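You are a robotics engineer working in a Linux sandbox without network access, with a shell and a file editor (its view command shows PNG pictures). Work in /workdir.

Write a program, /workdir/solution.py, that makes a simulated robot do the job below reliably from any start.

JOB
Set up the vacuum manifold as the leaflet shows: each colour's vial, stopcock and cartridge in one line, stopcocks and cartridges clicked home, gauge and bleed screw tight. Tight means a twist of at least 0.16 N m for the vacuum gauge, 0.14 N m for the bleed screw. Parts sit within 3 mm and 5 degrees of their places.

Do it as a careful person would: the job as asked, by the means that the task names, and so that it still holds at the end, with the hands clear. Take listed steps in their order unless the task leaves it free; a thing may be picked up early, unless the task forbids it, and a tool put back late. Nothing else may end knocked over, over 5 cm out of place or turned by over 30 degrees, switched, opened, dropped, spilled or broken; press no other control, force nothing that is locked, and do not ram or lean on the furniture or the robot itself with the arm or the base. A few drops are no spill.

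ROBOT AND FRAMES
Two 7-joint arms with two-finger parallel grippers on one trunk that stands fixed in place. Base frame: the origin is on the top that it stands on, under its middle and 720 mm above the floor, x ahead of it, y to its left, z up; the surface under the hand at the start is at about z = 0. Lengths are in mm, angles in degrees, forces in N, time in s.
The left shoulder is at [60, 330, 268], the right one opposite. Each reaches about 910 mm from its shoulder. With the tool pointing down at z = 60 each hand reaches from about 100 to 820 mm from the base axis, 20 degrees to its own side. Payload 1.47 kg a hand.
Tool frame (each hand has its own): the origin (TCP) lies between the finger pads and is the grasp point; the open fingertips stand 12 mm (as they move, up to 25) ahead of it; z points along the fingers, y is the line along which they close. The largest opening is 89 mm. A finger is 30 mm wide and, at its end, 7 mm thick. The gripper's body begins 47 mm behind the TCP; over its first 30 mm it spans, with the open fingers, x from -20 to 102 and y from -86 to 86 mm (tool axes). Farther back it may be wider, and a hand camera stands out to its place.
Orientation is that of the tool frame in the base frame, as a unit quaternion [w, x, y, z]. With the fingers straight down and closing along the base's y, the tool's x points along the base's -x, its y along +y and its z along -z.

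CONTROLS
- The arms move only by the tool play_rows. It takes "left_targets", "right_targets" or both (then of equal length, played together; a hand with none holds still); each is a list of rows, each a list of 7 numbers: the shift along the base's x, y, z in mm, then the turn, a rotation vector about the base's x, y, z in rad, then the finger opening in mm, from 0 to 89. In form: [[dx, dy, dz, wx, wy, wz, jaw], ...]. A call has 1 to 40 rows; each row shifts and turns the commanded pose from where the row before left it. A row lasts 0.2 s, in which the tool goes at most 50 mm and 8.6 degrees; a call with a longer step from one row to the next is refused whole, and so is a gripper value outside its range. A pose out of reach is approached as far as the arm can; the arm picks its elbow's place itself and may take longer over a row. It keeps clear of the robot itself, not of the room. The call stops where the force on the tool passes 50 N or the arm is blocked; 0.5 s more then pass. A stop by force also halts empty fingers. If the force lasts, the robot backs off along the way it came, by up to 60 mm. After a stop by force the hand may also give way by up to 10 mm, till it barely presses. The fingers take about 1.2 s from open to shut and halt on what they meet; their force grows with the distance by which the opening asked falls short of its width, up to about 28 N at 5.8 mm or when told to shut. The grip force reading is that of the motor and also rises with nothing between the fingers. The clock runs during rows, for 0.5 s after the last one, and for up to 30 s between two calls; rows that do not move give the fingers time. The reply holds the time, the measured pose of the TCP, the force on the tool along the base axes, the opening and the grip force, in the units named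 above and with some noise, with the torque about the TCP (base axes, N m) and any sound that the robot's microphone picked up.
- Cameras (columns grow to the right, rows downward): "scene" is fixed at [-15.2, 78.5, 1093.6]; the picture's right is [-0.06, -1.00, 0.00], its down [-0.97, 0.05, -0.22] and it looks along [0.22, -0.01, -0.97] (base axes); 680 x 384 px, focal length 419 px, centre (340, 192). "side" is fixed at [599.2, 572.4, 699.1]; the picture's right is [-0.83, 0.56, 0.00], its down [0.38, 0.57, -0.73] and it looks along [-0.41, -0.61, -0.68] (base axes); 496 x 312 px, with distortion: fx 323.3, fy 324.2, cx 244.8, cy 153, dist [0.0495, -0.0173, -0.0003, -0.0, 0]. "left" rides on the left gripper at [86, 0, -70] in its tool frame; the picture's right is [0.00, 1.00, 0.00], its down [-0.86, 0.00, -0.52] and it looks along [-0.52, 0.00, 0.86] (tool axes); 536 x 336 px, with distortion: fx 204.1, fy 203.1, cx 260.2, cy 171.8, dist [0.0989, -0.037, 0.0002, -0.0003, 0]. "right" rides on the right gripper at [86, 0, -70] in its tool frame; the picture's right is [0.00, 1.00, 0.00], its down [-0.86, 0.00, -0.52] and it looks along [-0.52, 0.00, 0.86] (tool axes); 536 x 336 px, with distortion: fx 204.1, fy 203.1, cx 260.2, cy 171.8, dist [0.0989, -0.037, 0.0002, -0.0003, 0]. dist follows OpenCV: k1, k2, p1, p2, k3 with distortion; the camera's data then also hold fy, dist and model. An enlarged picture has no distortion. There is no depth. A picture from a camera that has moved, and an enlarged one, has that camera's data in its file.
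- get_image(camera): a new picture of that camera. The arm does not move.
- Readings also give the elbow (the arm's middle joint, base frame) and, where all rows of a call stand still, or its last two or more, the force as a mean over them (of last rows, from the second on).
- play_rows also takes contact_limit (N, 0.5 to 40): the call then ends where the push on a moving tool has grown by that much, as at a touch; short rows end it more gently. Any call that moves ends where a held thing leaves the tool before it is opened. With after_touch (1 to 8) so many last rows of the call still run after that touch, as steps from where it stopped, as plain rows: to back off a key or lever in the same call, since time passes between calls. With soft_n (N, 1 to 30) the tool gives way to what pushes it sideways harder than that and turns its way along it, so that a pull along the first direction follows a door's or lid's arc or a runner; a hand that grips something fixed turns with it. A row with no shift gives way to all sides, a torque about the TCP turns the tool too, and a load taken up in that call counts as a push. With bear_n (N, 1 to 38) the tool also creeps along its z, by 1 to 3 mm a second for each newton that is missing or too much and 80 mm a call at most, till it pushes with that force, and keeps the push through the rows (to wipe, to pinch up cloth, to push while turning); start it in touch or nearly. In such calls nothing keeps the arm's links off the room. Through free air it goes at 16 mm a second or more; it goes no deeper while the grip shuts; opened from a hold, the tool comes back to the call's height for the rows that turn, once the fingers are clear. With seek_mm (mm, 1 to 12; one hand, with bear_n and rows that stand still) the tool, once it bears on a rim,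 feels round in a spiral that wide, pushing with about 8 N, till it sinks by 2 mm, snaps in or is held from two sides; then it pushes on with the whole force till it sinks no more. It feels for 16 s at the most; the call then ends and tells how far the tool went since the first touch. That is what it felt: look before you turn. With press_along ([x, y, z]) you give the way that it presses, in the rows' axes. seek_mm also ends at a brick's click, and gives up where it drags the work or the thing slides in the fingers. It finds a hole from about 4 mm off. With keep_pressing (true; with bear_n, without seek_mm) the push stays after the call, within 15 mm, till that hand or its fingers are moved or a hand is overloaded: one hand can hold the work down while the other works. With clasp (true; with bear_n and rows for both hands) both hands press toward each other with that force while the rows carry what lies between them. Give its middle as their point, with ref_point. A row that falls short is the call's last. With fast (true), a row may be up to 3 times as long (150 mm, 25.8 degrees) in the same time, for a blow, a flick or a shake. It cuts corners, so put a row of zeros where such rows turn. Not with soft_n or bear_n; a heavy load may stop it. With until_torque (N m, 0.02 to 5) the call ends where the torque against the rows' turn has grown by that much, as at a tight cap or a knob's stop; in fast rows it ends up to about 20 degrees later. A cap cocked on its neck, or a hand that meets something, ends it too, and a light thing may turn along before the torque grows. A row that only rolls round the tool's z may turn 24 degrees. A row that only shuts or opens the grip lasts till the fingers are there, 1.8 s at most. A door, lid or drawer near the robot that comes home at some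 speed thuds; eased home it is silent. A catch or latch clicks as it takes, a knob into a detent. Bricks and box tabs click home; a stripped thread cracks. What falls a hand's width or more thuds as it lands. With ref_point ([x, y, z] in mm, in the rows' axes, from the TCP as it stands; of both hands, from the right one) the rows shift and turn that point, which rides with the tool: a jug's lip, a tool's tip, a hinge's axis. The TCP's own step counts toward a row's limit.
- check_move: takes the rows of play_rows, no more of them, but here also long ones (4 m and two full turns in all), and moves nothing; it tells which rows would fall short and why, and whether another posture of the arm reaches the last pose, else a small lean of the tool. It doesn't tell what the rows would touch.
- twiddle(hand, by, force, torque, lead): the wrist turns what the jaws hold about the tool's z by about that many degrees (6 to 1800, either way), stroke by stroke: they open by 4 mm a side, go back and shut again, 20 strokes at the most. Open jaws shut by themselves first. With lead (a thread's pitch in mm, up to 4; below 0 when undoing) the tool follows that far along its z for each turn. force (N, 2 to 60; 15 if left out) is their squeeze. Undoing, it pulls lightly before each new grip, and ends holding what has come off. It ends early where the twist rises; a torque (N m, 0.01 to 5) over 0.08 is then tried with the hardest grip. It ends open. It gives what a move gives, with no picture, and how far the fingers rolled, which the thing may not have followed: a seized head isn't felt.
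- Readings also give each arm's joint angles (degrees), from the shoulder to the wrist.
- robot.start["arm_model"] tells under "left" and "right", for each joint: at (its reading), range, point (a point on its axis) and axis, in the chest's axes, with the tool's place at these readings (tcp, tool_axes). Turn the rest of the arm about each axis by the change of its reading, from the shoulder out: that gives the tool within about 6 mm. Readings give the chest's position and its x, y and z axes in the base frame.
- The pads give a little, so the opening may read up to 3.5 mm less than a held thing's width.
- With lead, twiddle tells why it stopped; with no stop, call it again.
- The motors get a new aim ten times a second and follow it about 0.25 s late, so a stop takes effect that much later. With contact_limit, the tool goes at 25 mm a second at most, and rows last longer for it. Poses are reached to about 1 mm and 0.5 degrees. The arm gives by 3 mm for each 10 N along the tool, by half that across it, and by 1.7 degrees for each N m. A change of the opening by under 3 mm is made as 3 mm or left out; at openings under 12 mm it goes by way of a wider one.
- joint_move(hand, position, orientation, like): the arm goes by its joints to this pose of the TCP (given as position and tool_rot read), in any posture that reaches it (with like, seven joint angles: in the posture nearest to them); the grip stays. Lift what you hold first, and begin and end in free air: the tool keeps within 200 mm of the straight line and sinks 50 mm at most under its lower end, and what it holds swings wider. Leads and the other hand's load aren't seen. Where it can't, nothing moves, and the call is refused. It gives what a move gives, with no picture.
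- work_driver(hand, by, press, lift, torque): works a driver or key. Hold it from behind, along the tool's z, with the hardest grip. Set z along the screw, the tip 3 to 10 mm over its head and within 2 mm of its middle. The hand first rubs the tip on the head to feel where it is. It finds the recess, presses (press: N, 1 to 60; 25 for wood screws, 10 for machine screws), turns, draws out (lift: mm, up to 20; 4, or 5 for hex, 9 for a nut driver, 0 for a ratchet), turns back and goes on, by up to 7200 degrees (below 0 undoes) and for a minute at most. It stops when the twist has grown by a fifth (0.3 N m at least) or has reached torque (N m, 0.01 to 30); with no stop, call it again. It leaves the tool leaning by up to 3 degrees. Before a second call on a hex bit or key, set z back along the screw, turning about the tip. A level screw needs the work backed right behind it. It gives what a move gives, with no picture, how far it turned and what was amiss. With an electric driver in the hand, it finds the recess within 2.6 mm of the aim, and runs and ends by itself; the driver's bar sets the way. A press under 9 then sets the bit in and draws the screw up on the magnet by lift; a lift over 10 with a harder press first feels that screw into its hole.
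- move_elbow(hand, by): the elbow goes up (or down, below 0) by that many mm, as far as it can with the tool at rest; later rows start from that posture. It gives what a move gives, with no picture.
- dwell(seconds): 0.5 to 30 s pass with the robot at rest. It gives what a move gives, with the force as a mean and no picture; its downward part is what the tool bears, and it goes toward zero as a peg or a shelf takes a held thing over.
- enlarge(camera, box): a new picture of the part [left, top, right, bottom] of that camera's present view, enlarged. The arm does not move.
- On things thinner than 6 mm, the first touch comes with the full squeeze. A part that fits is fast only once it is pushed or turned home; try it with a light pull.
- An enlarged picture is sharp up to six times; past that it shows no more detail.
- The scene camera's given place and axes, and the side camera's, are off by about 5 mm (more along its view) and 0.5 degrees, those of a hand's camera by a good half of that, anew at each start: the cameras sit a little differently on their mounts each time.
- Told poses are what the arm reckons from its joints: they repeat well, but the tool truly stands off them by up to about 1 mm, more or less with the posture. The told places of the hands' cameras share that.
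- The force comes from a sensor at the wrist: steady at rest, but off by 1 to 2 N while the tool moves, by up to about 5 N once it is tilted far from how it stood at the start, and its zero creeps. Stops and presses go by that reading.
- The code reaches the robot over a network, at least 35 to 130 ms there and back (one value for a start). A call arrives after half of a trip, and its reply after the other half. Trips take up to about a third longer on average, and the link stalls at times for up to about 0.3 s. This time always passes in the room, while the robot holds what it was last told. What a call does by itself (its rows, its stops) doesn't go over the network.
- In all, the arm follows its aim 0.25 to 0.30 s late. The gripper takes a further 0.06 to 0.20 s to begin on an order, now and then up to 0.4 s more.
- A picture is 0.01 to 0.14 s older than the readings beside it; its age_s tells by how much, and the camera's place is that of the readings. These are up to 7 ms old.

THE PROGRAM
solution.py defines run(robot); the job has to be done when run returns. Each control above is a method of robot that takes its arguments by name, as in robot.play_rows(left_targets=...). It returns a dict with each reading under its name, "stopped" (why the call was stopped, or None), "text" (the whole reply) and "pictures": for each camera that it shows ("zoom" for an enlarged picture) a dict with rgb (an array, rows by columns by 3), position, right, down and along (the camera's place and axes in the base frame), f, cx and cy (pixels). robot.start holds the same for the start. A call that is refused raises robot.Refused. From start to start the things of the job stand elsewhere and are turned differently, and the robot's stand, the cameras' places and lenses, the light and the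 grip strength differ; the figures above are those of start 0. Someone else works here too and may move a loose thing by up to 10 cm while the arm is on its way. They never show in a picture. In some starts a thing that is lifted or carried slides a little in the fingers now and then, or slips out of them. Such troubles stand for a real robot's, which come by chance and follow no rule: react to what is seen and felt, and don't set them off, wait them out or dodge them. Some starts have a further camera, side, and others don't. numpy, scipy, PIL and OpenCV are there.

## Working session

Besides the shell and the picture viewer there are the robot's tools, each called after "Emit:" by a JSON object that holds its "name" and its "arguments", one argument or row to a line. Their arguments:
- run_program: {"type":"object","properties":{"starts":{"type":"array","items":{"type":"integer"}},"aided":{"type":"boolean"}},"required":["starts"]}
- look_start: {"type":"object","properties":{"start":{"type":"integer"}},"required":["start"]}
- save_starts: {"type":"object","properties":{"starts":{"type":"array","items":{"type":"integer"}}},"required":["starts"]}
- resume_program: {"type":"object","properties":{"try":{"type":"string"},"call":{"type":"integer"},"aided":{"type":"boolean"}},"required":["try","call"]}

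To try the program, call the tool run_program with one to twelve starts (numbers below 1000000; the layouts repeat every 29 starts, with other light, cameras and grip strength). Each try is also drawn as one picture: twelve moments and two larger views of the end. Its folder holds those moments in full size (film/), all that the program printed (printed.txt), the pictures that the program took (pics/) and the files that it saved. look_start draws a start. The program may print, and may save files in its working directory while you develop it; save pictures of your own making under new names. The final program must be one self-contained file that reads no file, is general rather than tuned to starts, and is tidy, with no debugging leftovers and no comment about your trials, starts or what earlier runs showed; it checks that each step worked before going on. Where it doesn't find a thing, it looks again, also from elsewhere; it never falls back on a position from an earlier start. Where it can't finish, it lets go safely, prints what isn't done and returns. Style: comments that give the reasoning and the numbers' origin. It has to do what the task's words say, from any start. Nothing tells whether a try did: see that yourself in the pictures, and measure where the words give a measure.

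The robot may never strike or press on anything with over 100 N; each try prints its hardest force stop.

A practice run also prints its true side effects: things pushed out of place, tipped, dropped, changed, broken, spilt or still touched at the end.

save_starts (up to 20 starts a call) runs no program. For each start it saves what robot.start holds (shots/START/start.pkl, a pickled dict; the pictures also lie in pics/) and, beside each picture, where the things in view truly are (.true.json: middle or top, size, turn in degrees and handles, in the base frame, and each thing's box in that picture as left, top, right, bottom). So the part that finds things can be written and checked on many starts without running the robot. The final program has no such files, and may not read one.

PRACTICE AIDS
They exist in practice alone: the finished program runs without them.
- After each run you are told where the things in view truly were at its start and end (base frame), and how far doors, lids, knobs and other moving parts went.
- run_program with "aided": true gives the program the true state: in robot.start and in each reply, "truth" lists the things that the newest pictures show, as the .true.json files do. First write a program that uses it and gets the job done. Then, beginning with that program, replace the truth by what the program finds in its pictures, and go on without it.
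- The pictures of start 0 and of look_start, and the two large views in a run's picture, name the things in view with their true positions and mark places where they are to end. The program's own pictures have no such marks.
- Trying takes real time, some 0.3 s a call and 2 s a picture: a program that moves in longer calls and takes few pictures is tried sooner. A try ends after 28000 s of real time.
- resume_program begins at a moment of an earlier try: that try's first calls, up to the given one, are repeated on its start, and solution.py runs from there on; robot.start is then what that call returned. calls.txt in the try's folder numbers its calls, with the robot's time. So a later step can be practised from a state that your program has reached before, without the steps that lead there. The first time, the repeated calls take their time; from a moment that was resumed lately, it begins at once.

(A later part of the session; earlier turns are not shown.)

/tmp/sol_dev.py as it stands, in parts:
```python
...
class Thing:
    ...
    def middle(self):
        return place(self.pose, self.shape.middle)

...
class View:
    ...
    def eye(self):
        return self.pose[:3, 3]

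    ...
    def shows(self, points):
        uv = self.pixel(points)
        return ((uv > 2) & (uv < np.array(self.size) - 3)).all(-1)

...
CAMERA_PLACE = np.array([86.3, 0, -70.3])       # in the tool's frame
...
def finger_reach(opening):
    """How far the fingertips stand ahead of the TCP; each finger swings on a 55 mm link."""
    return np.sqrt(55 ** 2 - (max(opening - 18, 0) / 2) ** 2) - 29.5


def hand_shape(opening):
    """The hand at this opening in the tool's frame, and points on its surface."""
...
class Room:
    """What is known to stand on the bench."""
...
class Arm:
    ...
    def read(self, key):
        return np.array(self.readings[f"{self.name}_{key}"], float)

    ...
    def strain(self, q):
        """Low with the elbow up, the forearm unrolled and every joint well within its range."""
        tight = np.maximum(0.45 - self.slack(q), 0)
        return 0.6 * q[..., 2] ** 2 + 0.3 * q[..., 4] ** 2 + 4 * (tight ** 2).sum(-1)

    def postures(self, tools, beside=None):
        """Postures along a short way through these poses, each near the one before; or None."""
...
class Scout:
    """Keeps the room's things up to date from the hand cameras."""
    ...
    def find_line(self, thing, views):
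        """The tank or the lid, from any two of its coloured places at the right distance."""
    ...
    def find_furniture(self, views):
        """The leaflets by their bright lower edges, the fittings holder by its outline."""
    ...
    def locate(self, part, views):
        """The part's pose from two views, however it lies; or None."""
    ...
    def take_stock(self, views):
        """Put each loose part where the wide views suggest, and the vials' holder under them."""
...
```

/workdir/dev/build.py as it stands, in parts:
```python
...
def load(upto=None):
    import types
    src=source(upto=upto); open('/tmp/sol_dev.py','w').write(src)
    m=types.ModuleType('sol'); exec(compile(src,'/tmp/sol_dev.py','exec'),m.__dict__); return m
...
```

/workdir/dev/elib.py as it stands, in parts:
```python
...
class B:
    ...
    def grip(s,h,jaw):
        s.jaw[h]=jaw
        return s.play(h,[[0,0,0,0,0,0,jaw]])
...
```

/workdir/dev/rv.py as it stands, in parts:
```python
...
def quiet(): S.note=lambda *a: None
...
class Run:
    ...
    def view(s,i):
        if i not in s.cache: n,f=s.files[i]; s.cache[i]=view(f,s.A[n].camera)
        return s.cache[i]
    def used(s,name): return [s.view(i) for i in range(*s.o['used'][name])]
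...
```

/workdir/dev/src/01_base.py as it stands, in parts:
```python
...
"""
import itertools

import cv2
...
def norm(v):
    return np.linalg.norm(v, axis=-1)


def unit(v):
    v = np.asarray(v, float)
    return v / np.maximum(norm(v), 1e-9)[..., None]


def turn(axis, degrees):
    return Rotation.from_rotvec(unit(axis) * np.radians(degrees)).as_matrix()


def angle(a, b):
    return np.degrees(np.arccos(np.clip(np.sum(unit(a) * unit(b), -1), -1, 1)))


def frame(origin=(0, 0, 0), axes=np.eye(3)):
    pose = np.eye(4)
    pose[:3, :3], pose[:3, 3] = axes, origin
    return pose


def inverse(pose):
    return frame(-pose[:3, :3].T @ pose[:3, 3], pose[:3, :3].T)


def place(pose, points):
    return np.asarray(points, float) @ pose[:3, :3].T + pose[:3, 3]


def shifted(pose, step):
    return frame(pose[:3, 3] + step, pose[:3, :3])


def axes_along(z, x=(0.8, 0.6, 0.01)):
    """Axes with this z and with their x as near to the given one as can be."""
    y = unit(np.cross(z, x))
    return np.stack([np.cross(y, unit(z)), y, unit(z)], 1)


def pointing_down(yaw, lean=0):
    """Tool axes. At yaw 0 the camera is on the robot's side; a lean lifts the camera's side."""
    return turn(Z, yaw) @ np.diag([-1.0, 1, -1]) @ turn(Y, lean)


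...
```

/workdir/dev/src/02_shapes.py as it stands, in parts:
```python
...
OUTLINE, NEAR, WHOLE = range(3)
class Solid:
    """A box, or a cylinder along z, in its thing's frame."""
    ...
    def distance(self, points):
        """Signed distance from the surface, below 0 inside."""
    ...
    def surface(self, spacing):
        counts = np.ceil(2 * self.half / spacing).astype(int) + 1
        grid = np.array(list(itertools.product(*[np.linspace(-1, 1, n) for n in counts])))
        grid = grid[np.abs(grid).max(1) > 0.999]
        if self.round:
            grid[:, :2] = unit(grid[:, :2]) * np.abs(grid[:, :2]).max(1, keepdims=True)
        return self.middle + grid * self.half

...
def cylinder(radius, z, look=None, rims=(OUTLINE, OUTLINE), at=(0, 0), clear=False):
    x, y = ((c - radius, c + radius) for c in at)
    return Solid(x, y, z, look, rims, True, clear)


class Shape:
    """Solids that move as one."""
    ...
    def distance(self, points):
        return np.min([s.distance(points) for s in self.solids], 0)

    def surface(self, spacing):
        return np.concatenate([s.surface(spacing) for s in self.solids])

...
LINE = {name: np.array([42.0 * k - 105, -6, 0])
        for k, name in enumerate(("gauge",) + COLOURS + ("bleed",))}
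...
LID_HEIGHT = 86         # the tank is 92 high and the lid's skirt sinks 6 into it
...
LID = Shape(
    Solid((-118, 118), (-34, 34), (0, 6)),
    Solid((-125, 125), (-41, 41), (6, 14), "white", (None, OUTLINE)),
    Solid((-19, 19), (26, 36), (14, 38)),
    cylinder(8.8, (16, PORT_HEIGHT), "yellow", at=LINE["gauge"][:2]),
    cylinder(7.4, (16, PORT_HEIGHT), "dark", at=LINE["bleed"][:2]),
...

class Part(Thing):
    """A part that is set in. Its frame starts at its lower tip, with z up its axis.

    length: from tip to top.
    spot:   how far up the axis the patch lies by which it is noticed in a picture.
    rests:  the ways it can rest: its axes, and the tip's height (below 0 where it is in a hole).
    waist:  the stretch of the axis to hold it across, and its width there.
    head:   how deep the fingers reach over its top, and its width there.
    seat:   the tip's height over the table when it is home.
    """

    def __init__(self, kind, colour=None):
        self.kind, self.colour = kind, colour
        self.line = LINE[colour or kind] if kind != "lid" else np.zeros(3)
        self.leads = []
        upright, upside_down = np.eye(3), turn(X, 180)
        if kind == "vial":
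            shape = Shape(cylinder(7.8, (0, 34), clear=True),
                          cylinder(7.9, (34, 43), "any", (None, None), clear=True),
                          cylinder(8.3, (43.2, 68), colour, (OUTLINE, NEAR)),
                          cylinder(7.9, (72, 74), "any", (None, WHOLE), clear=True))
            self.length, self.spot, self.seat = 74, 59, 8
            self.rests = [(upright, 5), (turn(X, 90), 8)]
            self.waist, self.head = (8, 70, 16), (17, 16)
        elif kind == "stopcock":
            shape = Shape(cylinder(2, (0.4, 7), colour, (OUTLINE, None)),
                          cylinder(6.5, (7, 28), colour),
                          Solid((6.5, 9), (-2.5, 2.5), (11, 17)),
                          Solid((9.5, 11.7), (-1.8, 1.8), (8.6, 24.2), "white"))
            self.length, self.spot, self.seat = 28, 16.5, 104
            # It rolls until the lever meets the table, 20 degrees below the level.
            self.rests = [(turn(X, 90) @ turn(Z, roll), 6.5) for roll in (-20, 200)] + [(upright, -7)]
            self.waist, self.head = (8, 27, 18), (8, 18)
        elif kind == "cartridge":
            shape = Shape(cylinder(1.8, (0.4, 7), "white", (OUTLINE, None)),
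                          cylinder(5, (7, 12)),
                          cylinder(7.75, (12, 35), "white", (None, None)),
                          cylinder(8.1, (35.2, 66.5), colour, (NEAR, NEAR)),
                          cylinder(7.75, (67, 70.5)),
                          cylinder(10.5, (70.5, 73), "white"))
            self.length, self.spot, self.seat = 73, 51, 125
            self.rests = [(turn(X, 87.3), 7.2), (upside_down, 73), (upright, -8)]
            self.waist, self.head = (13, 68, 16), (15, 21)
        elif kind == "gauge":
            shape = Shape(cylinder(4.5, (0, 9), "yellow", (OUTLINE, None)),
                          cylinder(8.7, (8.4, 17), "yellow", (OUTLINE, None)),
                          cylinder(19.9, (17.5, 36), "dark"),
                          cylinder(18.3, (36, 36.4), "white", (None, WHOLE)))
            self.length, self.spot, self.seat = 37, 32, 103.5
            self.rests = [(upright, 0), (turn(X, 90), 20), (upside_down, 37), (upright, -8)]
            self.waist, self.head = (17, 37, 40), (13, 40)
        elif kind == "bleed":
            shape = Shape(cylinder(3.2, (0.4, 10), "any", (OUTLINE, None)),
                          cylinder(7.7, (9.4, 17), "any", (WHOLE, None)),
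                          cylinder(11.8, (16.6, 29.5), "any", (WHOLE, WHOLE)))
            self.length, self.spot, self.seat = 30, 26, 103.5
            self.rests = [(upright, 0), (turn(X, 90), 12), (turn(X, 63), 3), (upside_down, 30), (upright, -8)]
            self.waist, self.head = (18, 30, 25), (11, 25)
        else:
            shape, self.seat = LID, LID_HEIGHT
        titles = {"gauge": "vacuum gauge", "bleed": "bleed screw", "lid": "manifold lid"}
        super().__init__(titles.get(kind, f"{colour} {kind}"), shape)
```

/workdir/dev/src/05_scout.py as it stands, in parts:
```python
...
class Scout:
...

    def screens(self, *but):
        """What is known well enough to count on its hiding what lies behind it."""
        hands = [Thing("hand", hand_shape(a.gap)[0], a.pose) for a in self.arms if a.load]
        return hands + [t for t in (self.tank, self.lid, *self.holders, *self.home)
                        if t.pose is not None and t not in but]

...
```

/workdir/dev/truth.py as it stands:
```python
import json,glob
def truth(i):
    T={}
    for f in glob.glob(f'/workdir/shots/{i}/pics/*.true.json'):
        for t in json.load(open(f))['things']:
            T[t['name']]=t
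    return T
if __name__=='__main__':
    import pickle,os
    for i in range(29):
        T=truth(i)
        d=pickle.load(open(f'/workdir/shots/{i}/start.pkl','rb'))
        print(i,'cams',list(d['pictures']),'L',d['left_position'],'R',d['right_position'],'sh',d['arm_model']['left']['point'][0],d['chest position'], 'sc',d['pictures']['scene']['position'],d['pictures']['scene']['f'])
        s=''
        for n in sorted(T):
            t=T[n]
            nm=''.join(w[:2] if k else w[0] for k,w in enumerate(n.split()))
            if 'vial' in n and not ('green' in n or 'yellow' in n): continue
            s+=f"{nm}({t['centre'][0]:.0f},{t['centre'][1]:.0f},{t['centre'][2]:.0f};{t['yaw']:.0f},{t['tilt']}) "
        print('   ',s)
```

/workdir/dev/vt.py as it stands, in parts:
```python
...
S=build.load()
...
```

```bash
cd /workdir && python - <<'E'
s=open('dev/src/02_shapes.py').read()
a=s.index('class Part(Thing):')
s=s[:a]+'''class Part(Thing):
    """A part that is set in. Its frame starts at its lower tip, with z up its axis.

    length: from tip to top.
    spot:   how far up the axis the patch lies by which it is noticed in a picture.
    rests:  the ways it can rest: its axes, and the tip's height (below 0 where it is in a hole).
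    grips:  the stretches of the axis that are fit to be held, each with its width.
    head:   how far the fingers reach over its top when they set it in.
    seat:   the tip's height over the bench when it is home.
    mouth:  how far above that the tip meets its hole.
    slips:  how far it then slips in under a light push, before any catch or thread holds it.
    spins:  the turns about its axis, in the tank's frame, that the leaflet allows.
    """

    def __init__(self, kind, colour=None):
        self.kind, self.colour = kind, colour
        self.line = LINE.get(colour or kind, np.zeros(3))
        self.stem = np.zeros(3)         # a point on the line along which it is held
        self.spins = range(0, 360, 15)
        self.leads = []                 # where else it may be, if it isn't at its pose
        upright, upside_down = np.eye(3), turn(X, 180)
        if kind == "vial":
            shape = Shape(cylinder(7.8, (0, 34), clear=True),
                          cylinder(7.9, (34, 43), "any", (None, None), clear=True),
                          cylinder(8.3, (43.2, 68), colour, (OUTLINE, NEAR)),
                          cylinder(7.9, (72, 74), "any", (None, WHOLE), clear=True))
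            self.length, self.spot, self.head = 74, 59, 17
            self.rests = [(upright, 5), (turn(X, 90), 8)]
            self.grips = [(5, 74, 16)]
            self.seat, self.mouth, self.slips = 8, 33, 33
        elif kind == "stopcock":
            shape = Shape(cylinder(2, (0.4, 7), colour, (OUTLINE, None)),
                          cylinder(6.5, (7, 28), colour),
                          Solid((6.5, 9), (-2.5, 2.5), (11, 17)),
                          Solid((9.5, 11.7), (-1.8, 1.8), (8.6, 24.2), "white"))
            self.length, self.spot, self.head = 28, 16.5, 8
            # It rolls until the lever meets the bench, 20 degrees below the level.
            self.rests = [(turn(X, 90) @ turn(Z, roll), 6.5) for roll in (-20, 200)] + [(upright, -7)]
            self.grips = [(7, 28, 18)]
            self.seat, self.mouth, self.slips = 104, 7, 6
            self.spins = [-90]          # the lever, along x, faces away from the lid's handle
        elif kind == "cartridge":
            shape = Shape(cylinder(1.8, (0.4, 7), "white", (OUTLINE, None)),
                          cylinder(5, (7, 12)),
                          cylinder(7.75, (12, 35), "white", (None, None)),
                          cylinder(8.1, (35.2, 66.5), colour, (NEAR, NEAR)),
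                          cylinder(7.75, (67, 70.5)),
                          cylinder(10.5, (70.5, 73), "white"))
            self.length, self.spot, self.head = 73, 51, 15
            self.rests = [(turn(X, 87.3), 7.2), (upside_down, 73), (upright, -8)]
            self.grips = [(13, 70, 16), (70.5, 73, 21)]
            self.seat, self.mouth, self.slips = 125, 7, 6
        elif kind == "gauge":
            shape = Shape(cylinder(4.5, (0, 9), "yellow", (OUTLINE, None)),
                          cylinder(8.7, (8.4, 17), "yellow", (OUTLINE, None)),
                          cylinder(19.9, (17.5, 36), "dark"),
                          cylinder(18.3, (36, 36.4), "white", (None, WHOLE)))
            self.length, self.spot, self.head = 37, 32, 13
            self.rests = [(upright, 0), (turn(X, 90), 20), (upside_down, 37), (upright, -8)]
            self.grips = [(9, 16, 18), (19, 36, 40)]
            self.seat, self.mouth, self.slips = 103.5, 7.5, 3.2
        elif kind == "bleed":
            shape = Shape(cylinder(3.2, (0.4, 10), "any", (OUTLINE, None)),
                          cylinder(7.7, (9.4, 17), "any", (WHOLE, None)),
                          cylinder(11.8, (16.6, 29.5), "any", (WHOLE, WHOLE)))
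            self.length, self.spot, self.head = 30, 26, 11
            self.rests = [(upright, 0), (turn(X, 90), 12), (turn(X, 63), 3), (upside_down, 30), (upright, -8)]
            self.grips = [(10, 16.5, 16), (17, 30, 24)]
            self.seat, self.mouth, self.slips = 103.5, 7.5, 3.2
        else:       # the lid, which is held by its handle
            shape, self.stem = LID, 31 * Y
            self.length, self.head = 38, 17
            self.rests = [(upright, 0)]
            self.grips = [(15, 38, 10)]
            self.seat, self.mouth, self.slips = LID_HEIGHT, 6, 6
            self.spins = [0]
        self.skin = shape.surface(5 if kind == "lid" else 2)
        titles = {"gauge": "vacuum gauge", "bleed": "bleed screw", "lid": "manifold lid"}
        super().__init__(titles.get(kind, f"{colour} {kind}"), shape)
'''
open('dev/src/02_shapes.py','w').write(s)
s=open('dev/src/01_base.py').read()
s=s.replace("import itertools\n","import heapq\nimport itertools\nfrom types import SimpleNamespace\n")
open('dev/src/01_base.py','w').write(s)
E
cat > dev/src/06_plan.py <<'E'

# ---------------------------------------------------------------------------------------------
# Choosing grips and poses
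# ---------------------------------------------------------------------------------------------

TORQUES = {"gauge": 0.22, "bleed": 0.20}    # N m: those asked for, and 0.06 for the sensor's error
ROOMY = 7                                   # how far each open finger stands off the part


def cheapest(options, patience=30000):
    """The best of many options, of which only the promising ones are worked out.

    Each option is a generator that yields its costs one by one, the quickly known first. It ends
    by returning its plan, or nothing if it proves impossible.
    """
    queue = [(0, k, option) for k, option in enumerate(options)]
    for _ in range(patience):
        if not queue:
            break
        cost, k, option = heapq.heappop(queue)
        try:
            heapq.heappush(queue, (cost + next(option), k, option))
        except StopIteration as end:
            if end.value is not None:
                end.value.cost = cost
                return end.value
    return None


def hold(part, axes, tips):
    """What the fingers get with these axes and their tips' middle here, both in the part's frame.

    Gives the grip, the width, how long the line of contact is, and how far the pads' nearest and
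    farthest edges lie from the part's top; None if they miss or would meet something wider first.
    """
    skin = (part.skin - tips) @ axes
    under = (np.abs(skin[:, 0]) < 15.5) & (skin[:, 2] < 0.5)
    for start, end, width in part.grips:
        heights = np.arange(start, end + 0.1, 0.5)
        line = (part.stem + heights[:, None] * Z - tips) @ axes
        met = heights[(np.abs(line[:, 0]) < 14) & (line[:, 2] < -2) & (line[:, 2] > -30)]
        if len(met) > 4 and under.any() and np.ptp(skin[under, 1]) < width + 1.5:
            low, high = skin[under, 1].min(), skin[under, 1].max()
            tool = frame(tips + axes @ (0, (low + high) / 2, -finger_reach(high - low)), axes)
            covered = part.length - part.skin[under, 2]
            return SimpleNamespace(grip=inverse(tool), width=high - low, contact=np.ptp(met),
                                   bare=covered.min(), depth=covered.max())
    return None


class Planner:
    """Works out how to pick a part up, pass it over, set it in or lay it aside."""

    def __init__(self, scout):
        self.scout, self.room, self.arms = scout, scout.room, scout.arms
        self.failures = []      # part, arm and tool pose of each attempt that went wrong

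    def clearance(self, tool, points, part):
        return self.room.distance(place(tool, points), (part,), 20).min()

    def way_out(self, tool, points, part, step):
        """Poses from the tool's out to free air, by this step and then up; and their clearance."""
        way = [tool, shifted(tool, step)]
        gaps = [self.clearance(shifted(tool, step * k), points, part)
                for k in np.linspace(0, 1, int(norm(step) / 14) + 2)]
        while gaps[-1] < 14 and min(gaps) > 0 and len(way) < 10:
            way.append(shifted(way[-1], 18 * Z))
            gaps.append(self.clearance(way[-1], points, part))
        return way[:2] + way[-1:], min(gaps)

    def distrust(self, part, arm, tool):
        """A cost for trying again what has gone wrong before."""
        return sum(1.5 for p, a, t in self.failures if p is part and a is arm
                   and norm(t[:3, 3] - tool[:3, 3]) < 40 and angle(t[:3, :3].T, tool[:3, :3].T).max() < 20)

    def seating(self, arm, part, grip, width):
        """How the arm sets the part in with this grip, or None."""
        # A screw is turned about the tool's axis. Other parts may be held somewhat aslant.
        if angle(grip[:3, 2], -Z) > (5 if part.kind in TORQUES else 30):
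            return None
        points = hand_shape(width + 2 * ROOMY)[1]
        rise = max(part.seat + part.mouth, 92) - part.seat + 20       # over its hole and the tank's rim

        def option(spin):
            tool = self.scout.seat(part, spin) @ inverse(grip)
            # Best with the fingers closing along the tank or across it, as they then have most room.
            yield abs((self.scout.tank.pose[:3, :3].T @ tool[:3, 1])[:2].prod()) + self.distrust(part, arm, tool)
            way, gap = self.way_out(tool, points, part, rise * Z)
            if gap < 1.5:
                return None
            yield 0.4 * max(6 - gap, 0)
            q = arm.postures(way[::-1])
            if q is None:
                return None
            yield 0.5 * arm.strain(q[-1])
            return SimpleNamespace(spin=spin, way=way, posture=q[0])

        return cheapest(map(option, part.spins))

    def meeting(self, giver, part, grip, width):
        """Where and how the other hand takes the part over by its top, or None."""
        taker, options = giver.other, []
        giving = hand_shape(width + 2 * ROOMY)

        def takings():
            """Grips from the top that clear the giver's hand, and with which the part can be set in."""
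            # Pads that close along the stopcock's lever turn it square to them.
            for roll in range(0, 360, 90 if part.kind == "stopcock" else 45):
                base = 0 if part.kind == "stopcock" else np.degrees(np.arctan2(grip[0, 1], grip[0, 0]))
                for depth in np.arange(part.head, 5.9, -2.0):
                    held = hold(part, pointing_down(base + roll), (part.length - depth) * Z)
                    relative, taking = grip @ inverse(held.grip), hand_shape(held.width + 2 * ROOMY)
                    if (giving[0].distance(place(relative, taking[1])).min() > 1.8
                            and taking[0].distance(place(inverse(relative), giving[1])).min() > 1.8):
                        across_lever = part.kind == "stopcock" and held.width < 16
                        held.cost = 0.15 * (part.head - depth) + 1.5 * across_lever
                        yield held, relative
                        break

        def option(held, relative):
            yield held.cost
            seating = self.seating(taker, part, held.grip, held.width)
            if seating is None:
                return None
            yield 0.5 * seating.cost
            plan = cheapest(self.venues(giver, part, grip, giving[1], held, relative), 2500)
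            if plan is None:
                return None
            yield plan.cost
            return plan

        return cheapest(itertools.starmap(option, takings()))

    def venues(self, giver, part, grip, points, held, relative):
        """Options for the two hands to meet: in a V, each from its own side, low over the bench."""
        taker, taking = giver.other, hand_shape(held.width + 2 * ROOMY)[1]
        toward = unit(Z - relative[:3, 2])
        upward = -unit(Z + relative[:3, 2] + 1e-3 * X)
        # The V in the giver's frame: z is its middle, and x leads from the giver to the taker.
        vee = frame(place(grip, part.shape.middle), axes_along(upward, toward))
        tank = self.scout.tank

        def option(spot, cost, lean, yaw, tip):
            yield cost + (abs(lean) + abs(yaw) + 1.5 * abs(tip)) / 60
            axes = turn(Z, yaw - 90 * giver.side) @ turn(X, lean) @ turn(Y, tip)
            tool = frame(spot, axes) @ inverse(vee)
            goal = tool @ relative
            before, after = goal @ frame(-110 * Z), tool @ frame(-80 * Z)
            for pose, hand in ((tool, points), (goal, taking), (before, taking), (after, points)):
                if self.clearance(pose, hand[::3], part) < 20 or place(pose, hand)[:, 2].min() < 60:
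                    return None
            yield self.distrust(part, giver, tool)
            ours = giver.postures([tool, after])
            theirs = ours and taker.postures([before, goal], ours[0])
            if not theirs:
                return None
            yield 0.3 * (giver.strain(ours[0]) + taker.strain(theirs[1]))
            return SimpleNamespace(held=held, postures=(ours[0], theirs[0]), tool=tool)

        for spot in itertools.product((330, 400, 260), range(-200, 201, 100), (170, 240, 320)):
            # What slips out should fall on the bench, and not far.
            over_tank = tank.distance(np.array([*spot[:2], 50])) < 50
            cost = abs(spot[0] - 330) / 200 + abs(spot[1]) / 400 + (spot[2] - 170) / 200 + 0.6 * over_tank
            for turns in itertools.product((0, 30, -30), (0, 30, -30), (0, 20, -20)):
                if np.count_nonzero(turns) < 3:
                    yield option(spot, cost, *turns)

    def picking(self, part):
        """The best way to pick the part up where it lies, with what has to follow; or None."""
        pose, axis = part.pose, part.pose[:3, 2]
        floor, known = max(place(pose, part.skin)[:, 2].min(), 0), {}

        def once(key, work):
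            """Grips that differ by a few millimetres share the slow answers."""
            if key not in known:
                known[key] = work()
            return known[key]

        def option(arm, use, key, axes, height, margin):
            slant = angle(axes[:, 2], -axis)
            yield ((angle(axes[:, 2], -Z) / 35) ** 2 + 3 * abs(axes[2, 1]) + 0.2 * (ROOMY - margin)
                   + {"set in": slant / 20, "pass": 1.5, "lay aside": 7}[use])
            # The pads reach up to 10 mm past the axis, and stay 1.2 mm over what the part rests on.
            anchor = place(pose, part.stem + height * Z)
            spare = anchor[2] - floor - 1.2 - 15 * abs(axes[2, 0]) - (
                part.grips[-1][2] / 2 + margin + 7) * abs(axes[2, 1])
            tips = anchor + axes[:, 2] * min(spare / -axes[2, 2], 10)
            held = once((key, height, margin), lambda: hold(part, pose[:3, :3].T @ axes, place(inverse(pose), tips)))
            if held is None or (use == "pass" and held.bare < 8):
                return None
            tool, opening = pose @ inverse(held.grip), held.width + 2 * margin
            yield (0.15 * max(10 - held.contact, 0) + self.distrust(part, arm, tool)
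                   + (0.1 * abs(held.depth - part.head) if use == "set in" else
                      0.02 * abs(part.length - held.bare - held.depth)
                      + 0.15 * max(part.head + 3 - held.bare, 0) * (use == "pass")))
            hand, points = hand_shape(opening)
            if (hand.distance(place(held.grip, part.skin[::3])).min() < 1
                    or once((key, height, margin, "gap"), lambda: self.clearance(tool, points, part)) < 0.8):
                return None
            way, gap = once((key, height, margin, "way"), lambda: self.way_out(tool, points, part, -65 * axes[:, 2]))
            lifted = shifted(tool, 28 * Z)      # out of the deepest hole, the vials' 20 mm
            gap = min(gap, self.clearance(lifted, points, part))
            if gap < 0.8:
                return None
            sight = np.linspace(part.middle, place(way[1], CAMERA_PLACE), 20)[2:]
            yield 0.4 * max(6 - gap, 0) + 0.6 * (self.room.distance(sight, (part,)).min() < 3)
            q = once((arm, key, height // 12), lambda: arm.postures(way[::-1]))
            if q is None:
                return None
            yield 0.5 * arm.strain(q[-1])
            if use != "lay aside":
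                work = self.seating if use == "set in" else self.meeting
                rough = key if part.kind in ("stopcock", "lid") or abs(axis[2]) < 0.95 else key[1]
                sequel = once((arm, use, rough, height), lambda: work(arm, part, held.grip, held.width))
                if sequel is None:
                    return None
                yield 0.5 * sequel.cost
            return SimpleNamespace(arm=arm, use=use, grip=held.grip, width=held.width, opening=opening,
                                   way=way, posture=q[0])

        def options():
            level = pose[:3, 0] if abs(axis[2]) > 0.95 else unit(np.cross(axis, Z))
            step = {"lid": 180, "stopcock": 90}.get(part.kind, 15) if abs(axis[2]) > 0.95 else 12
            for roll in range(90 * (step == 180), 360, step):
                closing = turn(axis, roll) @ level
                for pitch in (0, 12, -12, 25, -25, 40, -40, 55, -55) if abs(closing[2]) < 0.44 else ():
                    ahead = turn(closing, pitch) @ unit(closing * closing[2] - Z)
                    axes = np.stack([np.cross(closing, ahead), closing, ahead], 1)
                    slant = angle(ahead, -axis)
                    uses = ["lay aside"] + ["set in"] * int(slant < 30) + ["pass"] * int(slant > 60)
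                    heights = np.arange(part.length + 14, -15, -(1.5 if part.length < 50 else 3))
                    for arm, use, height, margin in itertools.product(self.arms, uses, heights, (ROOMY, 4)):
                        if norm((pose[:3, 3] - arm.shoulder)[:2]) < 860:
                            yield option(arm, use, (roll, pitch), axes, height, margin)

        return cheapest(options(), 400000)

    def staging(self, arm):
        """Where the arm can lay its load down: on a clear patch that both hands reach. Or None."""
        part, points = arm.load, hand_shape(arm.gap + 2 * ROOMY)[1]
        skin = place(arm.grip, part.skin[::3])
        # Lean the tool, by 55 degrees at most, so that the part comes as near to a rest as it can.
        lean = min(np.arange(-55, 56), key=lambda k: abs(k) / 20 + min(
            abs(angle(pointing_down(0, k) @ arm.grip[:3, 2], Z) - angle(axes[:, 2], Z))
            for axes, height in part.rests if height >= 0))

        def option(spot, yaw):
            yield (norm(spot - (320, 0, 0)) / 250
                   + (110 - self.room.distance(spot[None] + 10 * Z, (part,), 110)[0]) / 25)
            axes = pointing_down(yaw, lean)
            lowest = min((skin @ axes[2]).min(), (points @ axes[2]).min() - 1)
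            tool = frame((spot - axes @ skin.mean(0)) * (1, 1, 0) - lowest * Z, axes)
            way, gap = self.way_out(tool, np.r_[points, skin], part, 60 * Z)
            if gap < 6:
                return None
            yield 0.1 * (20 - gap) + self.distrust(part, arm, tool)
            q = arm.postures(way[::-1])
            if q is None:
                return None
            yield 0.5 * arm.strain(q[-1])
            return SimpleNamespace(way=way, posture=q[0])

        spots = np.array(list(itertools.product(range(160, 521, 30), range(-300, 301, 30), [0])), float)
        return cheapest(option(spot, yaw) for spot in spots for yaw in range(0, 360, 45))
E
python - <<'E'
s=open('/workdir/dev/src/05_scout.py').read()
s=s.replace('''    def screens(self, *but):''','''    def seat(self, part, spin):
        """The part's pose when it is home."""
        return self.tank.pose @ frame(part.line + part.seat * Z, turn(Z, spin))

    def screens(self, *but):''')
open('/workdir/dev/src/05_scout.py','w').write(s)
E
python - <<'E'
import sys; sys.path.insert(0,'/workdir/dev')
from truth import truth
names=set()
for i in range(29): names|=set(truth(i))
print(names)
for i in (0,3,11,17,23,26,27,28):
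    T=truth(i); print(i,[n for n in names if n not in T])
    for n,t in T.items():
        if ('stopcock' in n and t['tilt']!=90) or ('cartridge' in n and t['tilt']!=87) or (n in('vacuum gauge','bleed screw') and (t['tilt'] or t['centre'][2]>20)): print('   ',n,t['centre'],t['yaw'],t['tilt'])
E
```

```text
{'bleed screw', 'blue cartridge', 'leaflet', 'green stopcock', 'vial holder', 'yellow stopcock', 'manifold tank', 'blue collection vial', 'red cartridge', 'fittings holder', 'yellow cartridge', 'green cartridge', 'red stopcock', 'vacuum gauge', 'blue stopcock', 'manifold lid', 'red collection vial', 'yellow collection vial', 'green collection vial'}
0 ['vial holder', 'manifold tank', 'fittings holder']
3 ['leaflet', 'vial holder', 'fittings holder']
    green cartridge [272.0, -403.0, 14.0] 30.0 96
11 ['leaflet', 'manifold tank', 'fittings holder']
    vacuum gauge [192.0, -410.0, 20.0] -2.0 90
17 ['vial holder', 'manifold tank', 'fittings holder']
    bleed screw [279.0, -105.0, 23.0] -26.0 0
23 ['leaflet', 'vial holder', 'fittings holder']
    blue stopcock [166.0, -205.0, 13.0] 169.0 120
26 ['vial holder', 'manifold tank', 'fittings holder']
    vacuum gauge [273.0, -163.0, 20.0] -178.0 90
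    blue cartridge [424.0, -75.0, 9.0] -12.0 88
27 ['leaflet', 'vial holder', 'fittings holder']
    bleed screw [238.0, -55.0, 15.0] -120.0 180
28 ['leaflet', 'vial holder', 'manifold tank']
    green stopcock [389.0, -93.0, 23.0] 0.0 0
```

```bash
cd /workdir && cat > dev/tplan.py <<'E'
import sys; sys.path.insert(0,'/workdir/dev')
from rv import *
from multiprocessing import Pool
import os
def state(d):
    f=f'/tmp/state_{d}.pkl'
    if os.path.exists(f'/workdir/runs/{d}/state.pkl'): return pickle.load(open(f'/workdir/runs/{d}/state.pkl','rb'))
    if not os.path.exists(f):
        r=Run(d); sc=r.sc; quiet(); V=[r.view(i) for i in range(4)]
        for t in sc.holders+sc.leaflets: t.pose=None
        sc.find_furniture(V); sc.lid.pose=sc.find_line(sc.lid,V); sc.take_stock(V)
        for p in sc.parts:
            U=r.used(p.name)
            if len(U)>1 and all(v.shows(p.middle) for v in U[:2]):
                q=sc.locate(p,U[:2]); p.pose=p.pose if q is None else q
        pickle.dump([t.pose for t in sc.room.things],open(f,'wb'))
    return pickle.load(open(f,'rb'))
def world(d):
    start=int(d.split('start')[1])
    class R: start=pickle.load(open(f'/workdir/shots/{int(d.split("start")[1])%29}/start.pkl','rb'))
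    room=S.Room(); rd=dict(R.start); A=[S.Arm(R,n,room,rd) for n in('left','right')]; A[0].other,A[1].other=A[1],A[0]
    sc=S.Scout(room,A)
    for t,p in zip(room.things,state(d)): t.pose=p
    return sc
def one(d):
    quiet(); sc=world(d); pl=S.Planner(sc); s=f"{d} (layout {int(d.split('start')[1])%29}) tank {sc.tank.pose[:2,3].round()}\n"
    P=sc.parts
    for group in (P[:4],[sc.lid],P[12:],P[4:8],P[8:12]):
        for p in group:
            if p.pose is None: s+=f'   {p.name} no pose\n'; continue
            t0=time.time(); plan=pl.picking(p); dt=time.time()-t0
            if plan is None: s+=f'   {p.name:16s} {p.middle.round()} NONE {dt:.1f}s\n'
            else:
                t=plan.way[0]; top=S.place(plan.grip,p.length*S.Z)
                line=f"   {p.name:16s} {p.middle.round()} {plan.arm.name[0]} {plan.use:9s} cost {plan.cost:.1f} tilt {S.angle(t[:3,2],-S.Z):.0f} slope {np.degrees(np.arcsin(t[2,1])):.0f} z {t[2,3]:.1f} w {plan.width:.1f}/{plan.opening:.0f} top {top.round(1)} up {plan.way[2][2,3]-plan.way[1][2,3]:.0f} {dt:.1f}s\n"
                if 'all' in sys.argv or plan.cost>(4.2 if plan.use=='pass' else 2.2) or dt>5: s+=line
            p.pose=sc.seat(p,p.spins[0]); sc.home.add(p)
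    return s
if __name__=='__main__':
    runs=[a for a in sys.argv[1:] if a!='all'] or [d.split('/')[-1] for d in sorted(glob.glob('/workdir/runs/015*'))]
    for s in Pool(2).imap(one,runs): print(s,end='',flush=True)
E
OMP_NUM_THREADS=1 timeout 570 python dev/tplan.py all 015_start32 015_start41
```

```text
015_start32 (layout 3) tank [329. -40.]
   red vial         [409. 291.  42.] l set in    cost 0.1 tilt 0 slope 0 z 87.5 w 16.6/31 top [-0.  -0.   8.5] up 0 3.5s
   yellow vial      [324. 327.  42.] l set in    cost 0.3 tilt 0 slope -0 z 87.5 w 16.6/31 top [ 0.  -0.   8.5] up 0 3.9s
   green vial       [451. 273.  42.] l set in    cost 0.3 tilt 0 slope 0 z 87.5 w 16.6/31 top [0.  0.  8.5] up 0 3.7s
   blue vial        [367. 309.  42.] l set in    cost 0.1 tilt 0 slope -0 z 87.5 w 16.6/31 top [0.  0.  8.5] up 0 3.2s
   manifold lid     [345. 169.  19.] r set in    cost 0.7 tilt 0 slope -0 z 51.0 w 10.0/24 top [  0. -31.  13.] up 0 0.4s
   vacuum gauge     [108.  11.  18.] r set in    cost 0.1 tilt 0 slope -0 z 47.4 w 39.8/54 top [-0.  -0.  10.4] up 18 3.4s
   bleed screw      [ 415. -125.   15.] l set in    cost 0.2 tilt 0 slope 0 z 42.9 w 23.6/38 top [-0.  -0.  12.9] up 0 3.2s
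   red stopcock     [ 495. -249.    3.] NONE 1.8s
   yellow stopcock  [ 401. -178.    6.] l lay aside cost 7.4 tilt 12 slope -0 z 29.3 w 18.1/32 top [ 8.3 -2.6 21.5] up 0 2.8s
   green stopcock   [ 142. -197.    6.] l pass      cost 2.3 tilt 0 slope -0 z 26.7 w 18.1/32 top [-26.5   2.6  20.2] up 0 2.4s
   blue stopcock    [394. -48.   6.] NONE 5.1s
   red cartridge    [124. -93.   9.] l pass      cost 1.9 tilt 0 slope 0 z 26.7 w 16.1/30 top [37.   0.  16.1] up 0 32.1s
   yellow cartridge [ 236. -109.    9.] l pass      cost 4.1 tilt 17 slope 12 z 33.1 w 16.1/24 top [-35.8  -0.   15.9] up 0 15.1s
   green cartridge  [ 271. -403.   14.] r pass      cost 4.1 tilt 27 slope -12 z 35.0 w 16.1/30 top [35.8  0.  14.7] up 0 30.0s
   blue cartridge   [442.  17.   9.] r pass      cost 1.9 tilt 0 slope 0 z 26.7 w 16.1/30 top [37.  -0.  16.1] up 0 22.4s
015_start41 (layout 12) tank [280. -90.]
   red vial         [355. 280.  42.] r set in    cost 0.0 tilt 0 slope 0 z 87.5 w 16.6/31 top [-0.  -0.   8.5] up 0 5.1s
   yellow vial      [279. 228.  42.] r set in    cost 0.1 tilt 0 slope 0 z 87.5 w 16.6/31 top [-0.   0.   8.5] up 0 5.1s
   green vial       [393. 306.  42.] l set in    cost 0.1 tilt 0 slope -0 z 87.5 w 16.6/31 top [-0.   0.   8.5] up 0 4.7s
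   blue vial        [317. 253.  42.] r set in    cost 0.1 tilt 0 slope -0 z 87.5 w 16.5/30 top [0.  0.  8.5] up 0 5.1s
   manifold lid     [263. 130.  19.] r set in    cost 0.7 tilt 0 slope -0 z 51.0 w 10.0/24 top [ -0. -31.  13.] up 0 0.6s
   vacuum gauge     [ 270. -527.   18.] r set in    cost 0.3 tilt 0 slope 0 z 47.4 w 39.8/54 top [-0.   0.  10.4] up 0 4.0s
   bleed screw      [375. -89.  15.] l set in    cost 0.8 tilt 0 slope 0 z 42.9 w 23.6/38 top [-0.  -0.  12.9] up 0 8.8s
   red stopcock     [ 135. -169.    6.] l pass      cost 2.2 tilt 0 slope 0 z 26.7 w 18.1/32 top [-26.5   2.6  20.2] up 0 3.9s
   yellow stopcock  [ 348. -190.    6.] NONE 4.8s
   green stopcock   [ 344. -522.    6.] r pass      cost 2.4 tilt 0 slope 0 z 26.7 w 18.1/32 top [26.5 -2.6 20.2] up 0 1.8s
   blue stopcock    [  92. -412.    6.] r lay aside cost 12.6 tilt 55 slope -0 z 28.1 w 18.1/26 top [13.5 -2.6 18.4] up 0 3.8s
   red cartridge    [392. -39.   9.] l pass      cost 2.3 tilt 25 slope 0 z 30.7 w 16.1/30 top [-38.1  -0.    4.4] up 0 8.0s
   yellow cartridge [185. -23.   9.] l pass      cost 3.2 tilt 12 slope -12 z 31.2 w 16.1/30 top [-51.9  -0.   21.1] up 0 16.1s
   green cartridge  [ 186. -195.    9.] l pass      cost 2.8 tilt 12 slope 12 z 31.2 w 16.1/30 top [43.  -0.  21.1] up 0 7.2s
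   blue cartridge   [ 426. -307.    9.] r pass      cost 2.5 tilt 25 slope -0 z 30.7 w 16.1/30 top [-38.1   0.    4.4] up 0 22.8s
```

```bash
cd /workdir && python - <<'E'
s=open('dev/src/06_plan.py').read()
a=s.index('def cheapest('); b=s.index('class Planner:')
s=s[:a]+'''def cheapest(options, patience=100000):
    """The best of many options, of which only the promising ones are worked out; or None.

    Each option is a generator that yields its costs one by one, the quickly known first. It ends
    by returning its plan, a list of finer options, or nothing if it proves impossible.
    """
    order = itertools.count()
    queue = [(0, next(order), option) for option in options]
    while queue and next(order) < patience:
        cost, rank, option = heapq.heappop(queue)
        try:
            heapq.heappush(queue, (cost + max(next(option), 0), rank, option))
        except StopIteration as end:
            if isinstance(end.value, SimpleNamespace):
                end.value.cost = cost
                return end.value
            for finer in end.value or ():
                heapq.heappush(queue, (cost, next(order), finer))
    return None


def hold(part, axes, tips):
    """What the fingers get with these axes and their tips' middle here, both in the part's frame.

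    Gives the grip, the width, how long the line of contact is, and how far the pads' nearest and
    farthest edges lie from the part's top; None if they miss or would meet something wider first.
    """
    skin = (part.skin - tips) @ axes
    for start, end, width in part.grips:
        under = (np.abs(skin[:, :2]) < (15.5, width / 2 + 12)).all(1) & (skin[:, 2] < 0.5)
        heights = np.arange(start, end + 0.1, 0.5)
        line = (part.stem + heights[:, None] * Z - tips) @ axes
        met = heights[(np.abs(line[:, 0]) < 14) & (line[:, 2] < -2) & (line[:, 2] > -30)]
        if len(met) > 4 and under.any() and np.ptp(skin[under, 1]) < width + 1.5:
            low, high = skin[under, 1].min(), skin[under, 1].max()
            tool = frame(tips + axes @ (0, (low + high) / 2, -finger_reach(high - low)), axes)
            covered = part.length - part.skin[under, 2]
            return SimpleNamespace(grip=inverse(tool), width=high - low, contact=np.ptp(met),
                                   bare=covered.min(), depth=covered.max())
    return None


'''+s[b:]
a=s.index('    def picking(self, part):'); b=s.index('    def staging(self, arm):')
s=s[:a]+'''    def picking(self, part):
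        """The best way to pick the part up where it lies, with what has to follow; or None."""
        pose, axis = part.pose, part.pose[:3, 2]
        standing = abs(axis[2]) > 0.95
        floor, known = max(place(pose, part.skin)[:, 2].min(), 0), {}

        def once(key, work):
            """Grips that differ by a few millimetres share the slow answers."""
            if key not in known:
                known[key] = work()
            return known[key]

        def by_direction(roll, pitch):
            closing = turn(axis, roll) @ (pose[:3, 0] if standing else unit(np.cross(axis, Z)))
            if abs(closing[2]) > 0.44:      # beyond 26 degrees the lower finger can't get round the part
                return None
            ahead = turn(closing, pitch) @ unit(closing * closing[2] - Z)
            yield (angle(ahead, -Z) / 28) ** 2 + 3 * abs(closing[2])
            axes, slant = np.stack([np.cross(closing, ahead), closing, ahead], 1), angle(ahead, -axis)
            uses = [("lay aside", 8)] + [("set in", slant / 20)] * int(slant < 30) + [("pass", 1.5)] * int(slant > 60)
            return [by_use((roll, pitch), axes, margin, *use) for use in uses for margin in (ROOMY, 3.5)]

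        def by_use(key, axes, margin, use, cost):
            yield cost + 0.2 * (ROOMY - margin)
            return [by_height(key, axes, margin, use, height)
                    for height in np.arange(part.length + 14, -15, -(1.5 if part.length < 50 else 3))]

        def by_height(key, axes, margin, use, height):
            # The pads reach up to 10 mm past the axis, and stay 1.2 mm over what the part rests on.
            anchor = place(pose, part.stem + height * Z)
            sag = 15 * abs(axes[2, 0]) + (part.grips[-1][2] / 2 + margin + 7) * abs(axes[2, 1])
            tips = anchor + axes[:, 2] * min((anchor[2] - floor - 1.2 - sag) / -axes[2, 2], 10)
            held = hold(part, pose[:3, :3].T @ axes, place(inverse(pose), tips))
            if held is None or (use == "pass" and held.bare < 8):
                return None
            yield 0.15 * (10 - held.contact)
            if use == "set in":
                yield 0.1 * abs(held.depth - part.head)
            else:       # near its middle, and with room over its top for the other hand
                yield 0.02 * abs(part.length - held.bare - held.depth)
                yield 0.15 * (part.head + 3 - held.bare) * (use == "pass")
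            tool, opening = pose @ inverse(held.grip), held.width + 2 * margin
            hand, points = hand_shape(opening)
            if hand.distance(place(held.grip, part.skin[::3])).min() < 1 or self.clearance(tool, points, part) < 0.8:
                return None
            way, gap = self.way_out(tool, points, part, -65 * axes[:, 2])
            gap = min(gap, self.clearance(shifted(tool, LIFT * Z), points, part))
            if gap < 0.8:
                return None
            sight = np.linspace(part.middle, place(way[1], CAMERA_PLACE), 20)[2:]
            yield 0.4 * (6 - gap)
            yield 0.6 * (self.room.distance(sight, (part,)).min() < 3)
            plan = dict(use=use, grip=held.grip, width=held.width, opening=opening, way=way)
            return [by_arm(key, height, SimpleNamespace(arm=arm, **plan)) for arm in self.arms]

        def by_arm(key, height, plan):
            arm = plan.arm
            yield self.distrust(part, arm, plan.way[0]) + abs(pose[1, 3] - arm.shoulder[1]) / 2000
            q = once((arm, key, height // 12), lambda: arm.postures(plan.way[::-1]))
            if q is None:
                return None
            plan.posture = q[0]
            yield arm.strain(q[-1]) - 0.5
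            if plan.use != "lay aside":
                work = self.seating if plan.use == "set in" else self.meeting
                alike = key[1] if standing and len(part.spins) > 1 else key      # round parts have no heading
                sequel = once((arm, plan.use, alike, height), lambda: work(arm, part, plan.grip, plan.width))
                if sequel is None:
                    return None
                yield 0.5 * (sequel.cost - 1.5)
            return plan

        rolls = {"lid": (90, 270), "stopcock": range(0, 360, 90)}.get(part.kind, range(0, 360, 15))
        return cheapest(by_direction(roll, pitch) for roll in (rolls if standing else range(0, 360, 12))
                        for pitch in (0, 12, -12, 25, -25, 40, -40, 55, -55))

'''+s[b:]
s=s.replace('''ROOMY = 7                                   # how far each open finger stands off the part
''','''ROOMY = 7                                   # how far each open finger stands off the part
LIFT = 28                                   # takes a part out of the deepest hole, the vials' 20 mm
''')
s=s.replace("yield 0.4 * max(6 - gap, 0)\n","yield 0.4 * (6 - gap)\n")
s=s.replace('''            yield 0.5 * arm.strain(q[-1])
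            return SimpleNamespace(spin''','''            yield arm.strain(q[-1]) - 0.3
            return SimpleNamespace(spin''')
s=s.replace("yield 0.5 * seating.cost\n","yield 0.5 * (seating.cost - 0.5)\n")
s=s.replace("yield plan.cost\n","yield plan.cost - 1\n")
s=s.replace("yield 0.3 * (giver.strain(ours[0]) + taker.strain(theirs[1]))","yield 0.5 * (giver.strain(ours[0]) + taker.strain(theirs[1]) - 2)")
s=s.replace("held, relative), 2500)","held, relative), 4500)")
s=s.replace('''            yield 0.5 * arm.strain(q[-1])
            return SimpleNamespace(way''','''            yield arm.strain(q[-1]) - 0.5
            return SimpleNamespace(way''')
open('dev/src/06_plan.py','w').write(s)
E
OMP_NUM_THREADS=1 timeout 570 python dev/tplan.py all 015_start32 015_start41
```

```text
015_start32 (layout 3) tank [329. -40.]
   red vial         [409. 291.  42.] l set in    cost 0.1 tilt 0 slope 0 z 87.5 w 16.6/31 top [-0.  -0.   8.5] up 0 0.5s
   yellow vial      [324. 327.  42.] l set in    cost 0.0 tilt 0 slope -0 z 87.5 w 16.6/31 top [-0.   0.   8.5] up 0 0.5s
   green vial       [451. 273.  42.] l set in    cost 0.1 tilt 0 slope 0 z 87.5 w 16.6/31 top [0.  0.  8.5] up 0 0.8s
   blue vial        [367. 309.  42.] l set in    cost 0.1 tilt 0 slope 0 z 87.5 w 16.5/30 top [-0.  -0.   8.5] up 0 0.8s
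   manifold lid     [345. 169.  19.] l set in    cost 0.3 tilt 0 slope -0 z 43.5 w 10.0/24 top [  0.  -31.    5.5] up 0 0.3s
   vacuum gauge     [108.  11.  18.] l set in    cost 0.3 tilt 0 slope -0 z 47.4 w 39.8/54 top [-0.   0.  10.4] up 0 0.9s
   bleed screw      [ 415. -125.   15.] r set in    cost 0.3 tilt 0 slope 0 z 42.9 w 23.6/38 top [-0.  -0.  12.9] up 0 0.9s
   red stopcock     [ 495. -249.    3.] NONE 1.0s
   yellow stopcock  [ 401. -178.    6.] r pass      cost 6.5 tilt 25 slope -0 z 30.7 w 18.1/25 top [-29.5   2.6  12.9] up 36 1.5s
   green stopcock   [ 142. -197.    6.] l pass      cost 2.2 tilt 0 slope -0 z 26.7 w 18.1/32 top [-23.5   2.6  20.2] up 0 0.3s
   blue stopcock    [394. -48.   6.] NONE 6.2s
   red cartridge    [124. -93.   9.] l pass      cost 1.7 tilt 0 slope 0 z 26.7 w 16.1/30 top [37.   0.  16.1] up 0 0.4s
   yellow cartridge [ 236. -109.    9.] l pass      cost 3.9 tilt 17 slope -12 z 33.0 w 16.1/23 top [35.8  0.  15.8] up 0 4.5s
   green cartridge  [ 271. -403.   14.] r pass      cost 3.5 tilt 27 slope -12 z 35.0 w 16.1/30 top [35.8  0.  14.7] up 0 4.1s
   blue cartridge   [442.  17.   9.] l pass      cost 1.7 tilt 0 slope 0 z 26.7 w 16.1/30 top [37.  -0.  16.1] up 0 0.4s
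015_start41 (layout 12) tank [280. -90.]
   red vial         [355. 280.  42.] l set in    cost 0.1 tilt 0 slope 0 z 87.5 w 16.6/31 top [-0.  -0.   8.5] up 0 0.7s
   yellow vial      [279. 228.  42.] r set in    cost 0.3 tilt 0 slope 0 z 87.5 w 16.6/31 top [0.  0.  8.5] up 0 1.7s
   green vial       [393. 306.  42.] l set in    cost 0.1 tilt 0 slope -0 z 87.5 w 16.6/31 top [0.  0.  8.5] up 0 0.7s
   blue vial        [317. 253.  42.] l set in    cost 0.1 tilt 0 slope 0 z 87.5 w 16.5/30 top [-0.  -0.   8.5] up 0 0.7s
   manifold lid     [263. 130.  19.] r set in    cost 0.5 tilt 0 slope -0 z 43.5 w 10.0/24 top [ -0.  -31.    5.5] up 0 0.3s
   vacuum gauge     [ 270. -527.   18.] r set in    cost 0.2 tilt 0 slope 0 z 47.4 w 39.8/54 top [-0.   0.  10.4] up 0 1.2s
   bleed screw      [375. -89.  15.] r set in    cost 0.9 tilt 0 slope 0 z 42.9 w 23.6/38 top [-0.  -0.  12.9] up 0 4.6s
   red stopcock     [ 135. -169.    6.] l pass      cost 2.2 tilt 0 slope 0 z 26.7 w 18.1/32 top [23.5 -2.6 20.2] up 0 0.4s
   yellow stopcock  [ 348. -190.    6.] NONE 5.0s
   green stopcock   [ 344. -522.    6.] r pass      cost 2.0 tilt 0 slope 0 z 26.7 w 18.1/32 top [23.5 -2.6 20.2] up 0 0.2s
   blue stopcock    [  92. -412.    6.] r lay aside cost 14.8 tilt 55 slope -0 z 28.1 w 18.1/25 top [13.5 -2.6 18.4] up 0 2.4s
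   red cartridge    [392. -39.   9.] r pass      cost 2.3 tilt 0 slope 0 z 26.7 w 16.1/30 top [48.9 -0.  16.1] up 0 0.5s
   yellow cartridge [185. -23.   9.] r pass      cost 3.1 tilt 12 slope 12 z 31.2 w 16.1/30 top [51.9  0.  21.1] up 0 1.6s
   green cartridge  [ 186. -195.    9.] l pass      cost 2.8 tilt 12 slope 12 z 31.2 w 16.1/30 top [43.  -0.  21.1] up 0 1.5s
   blue cartridge   [ 426. -307.    9.] r pass      cost 2.3 tilt 25 slope -0 z 30.7 w 16.1/30 top [-35.4  -0.    5.6] up 0 1.1s
```

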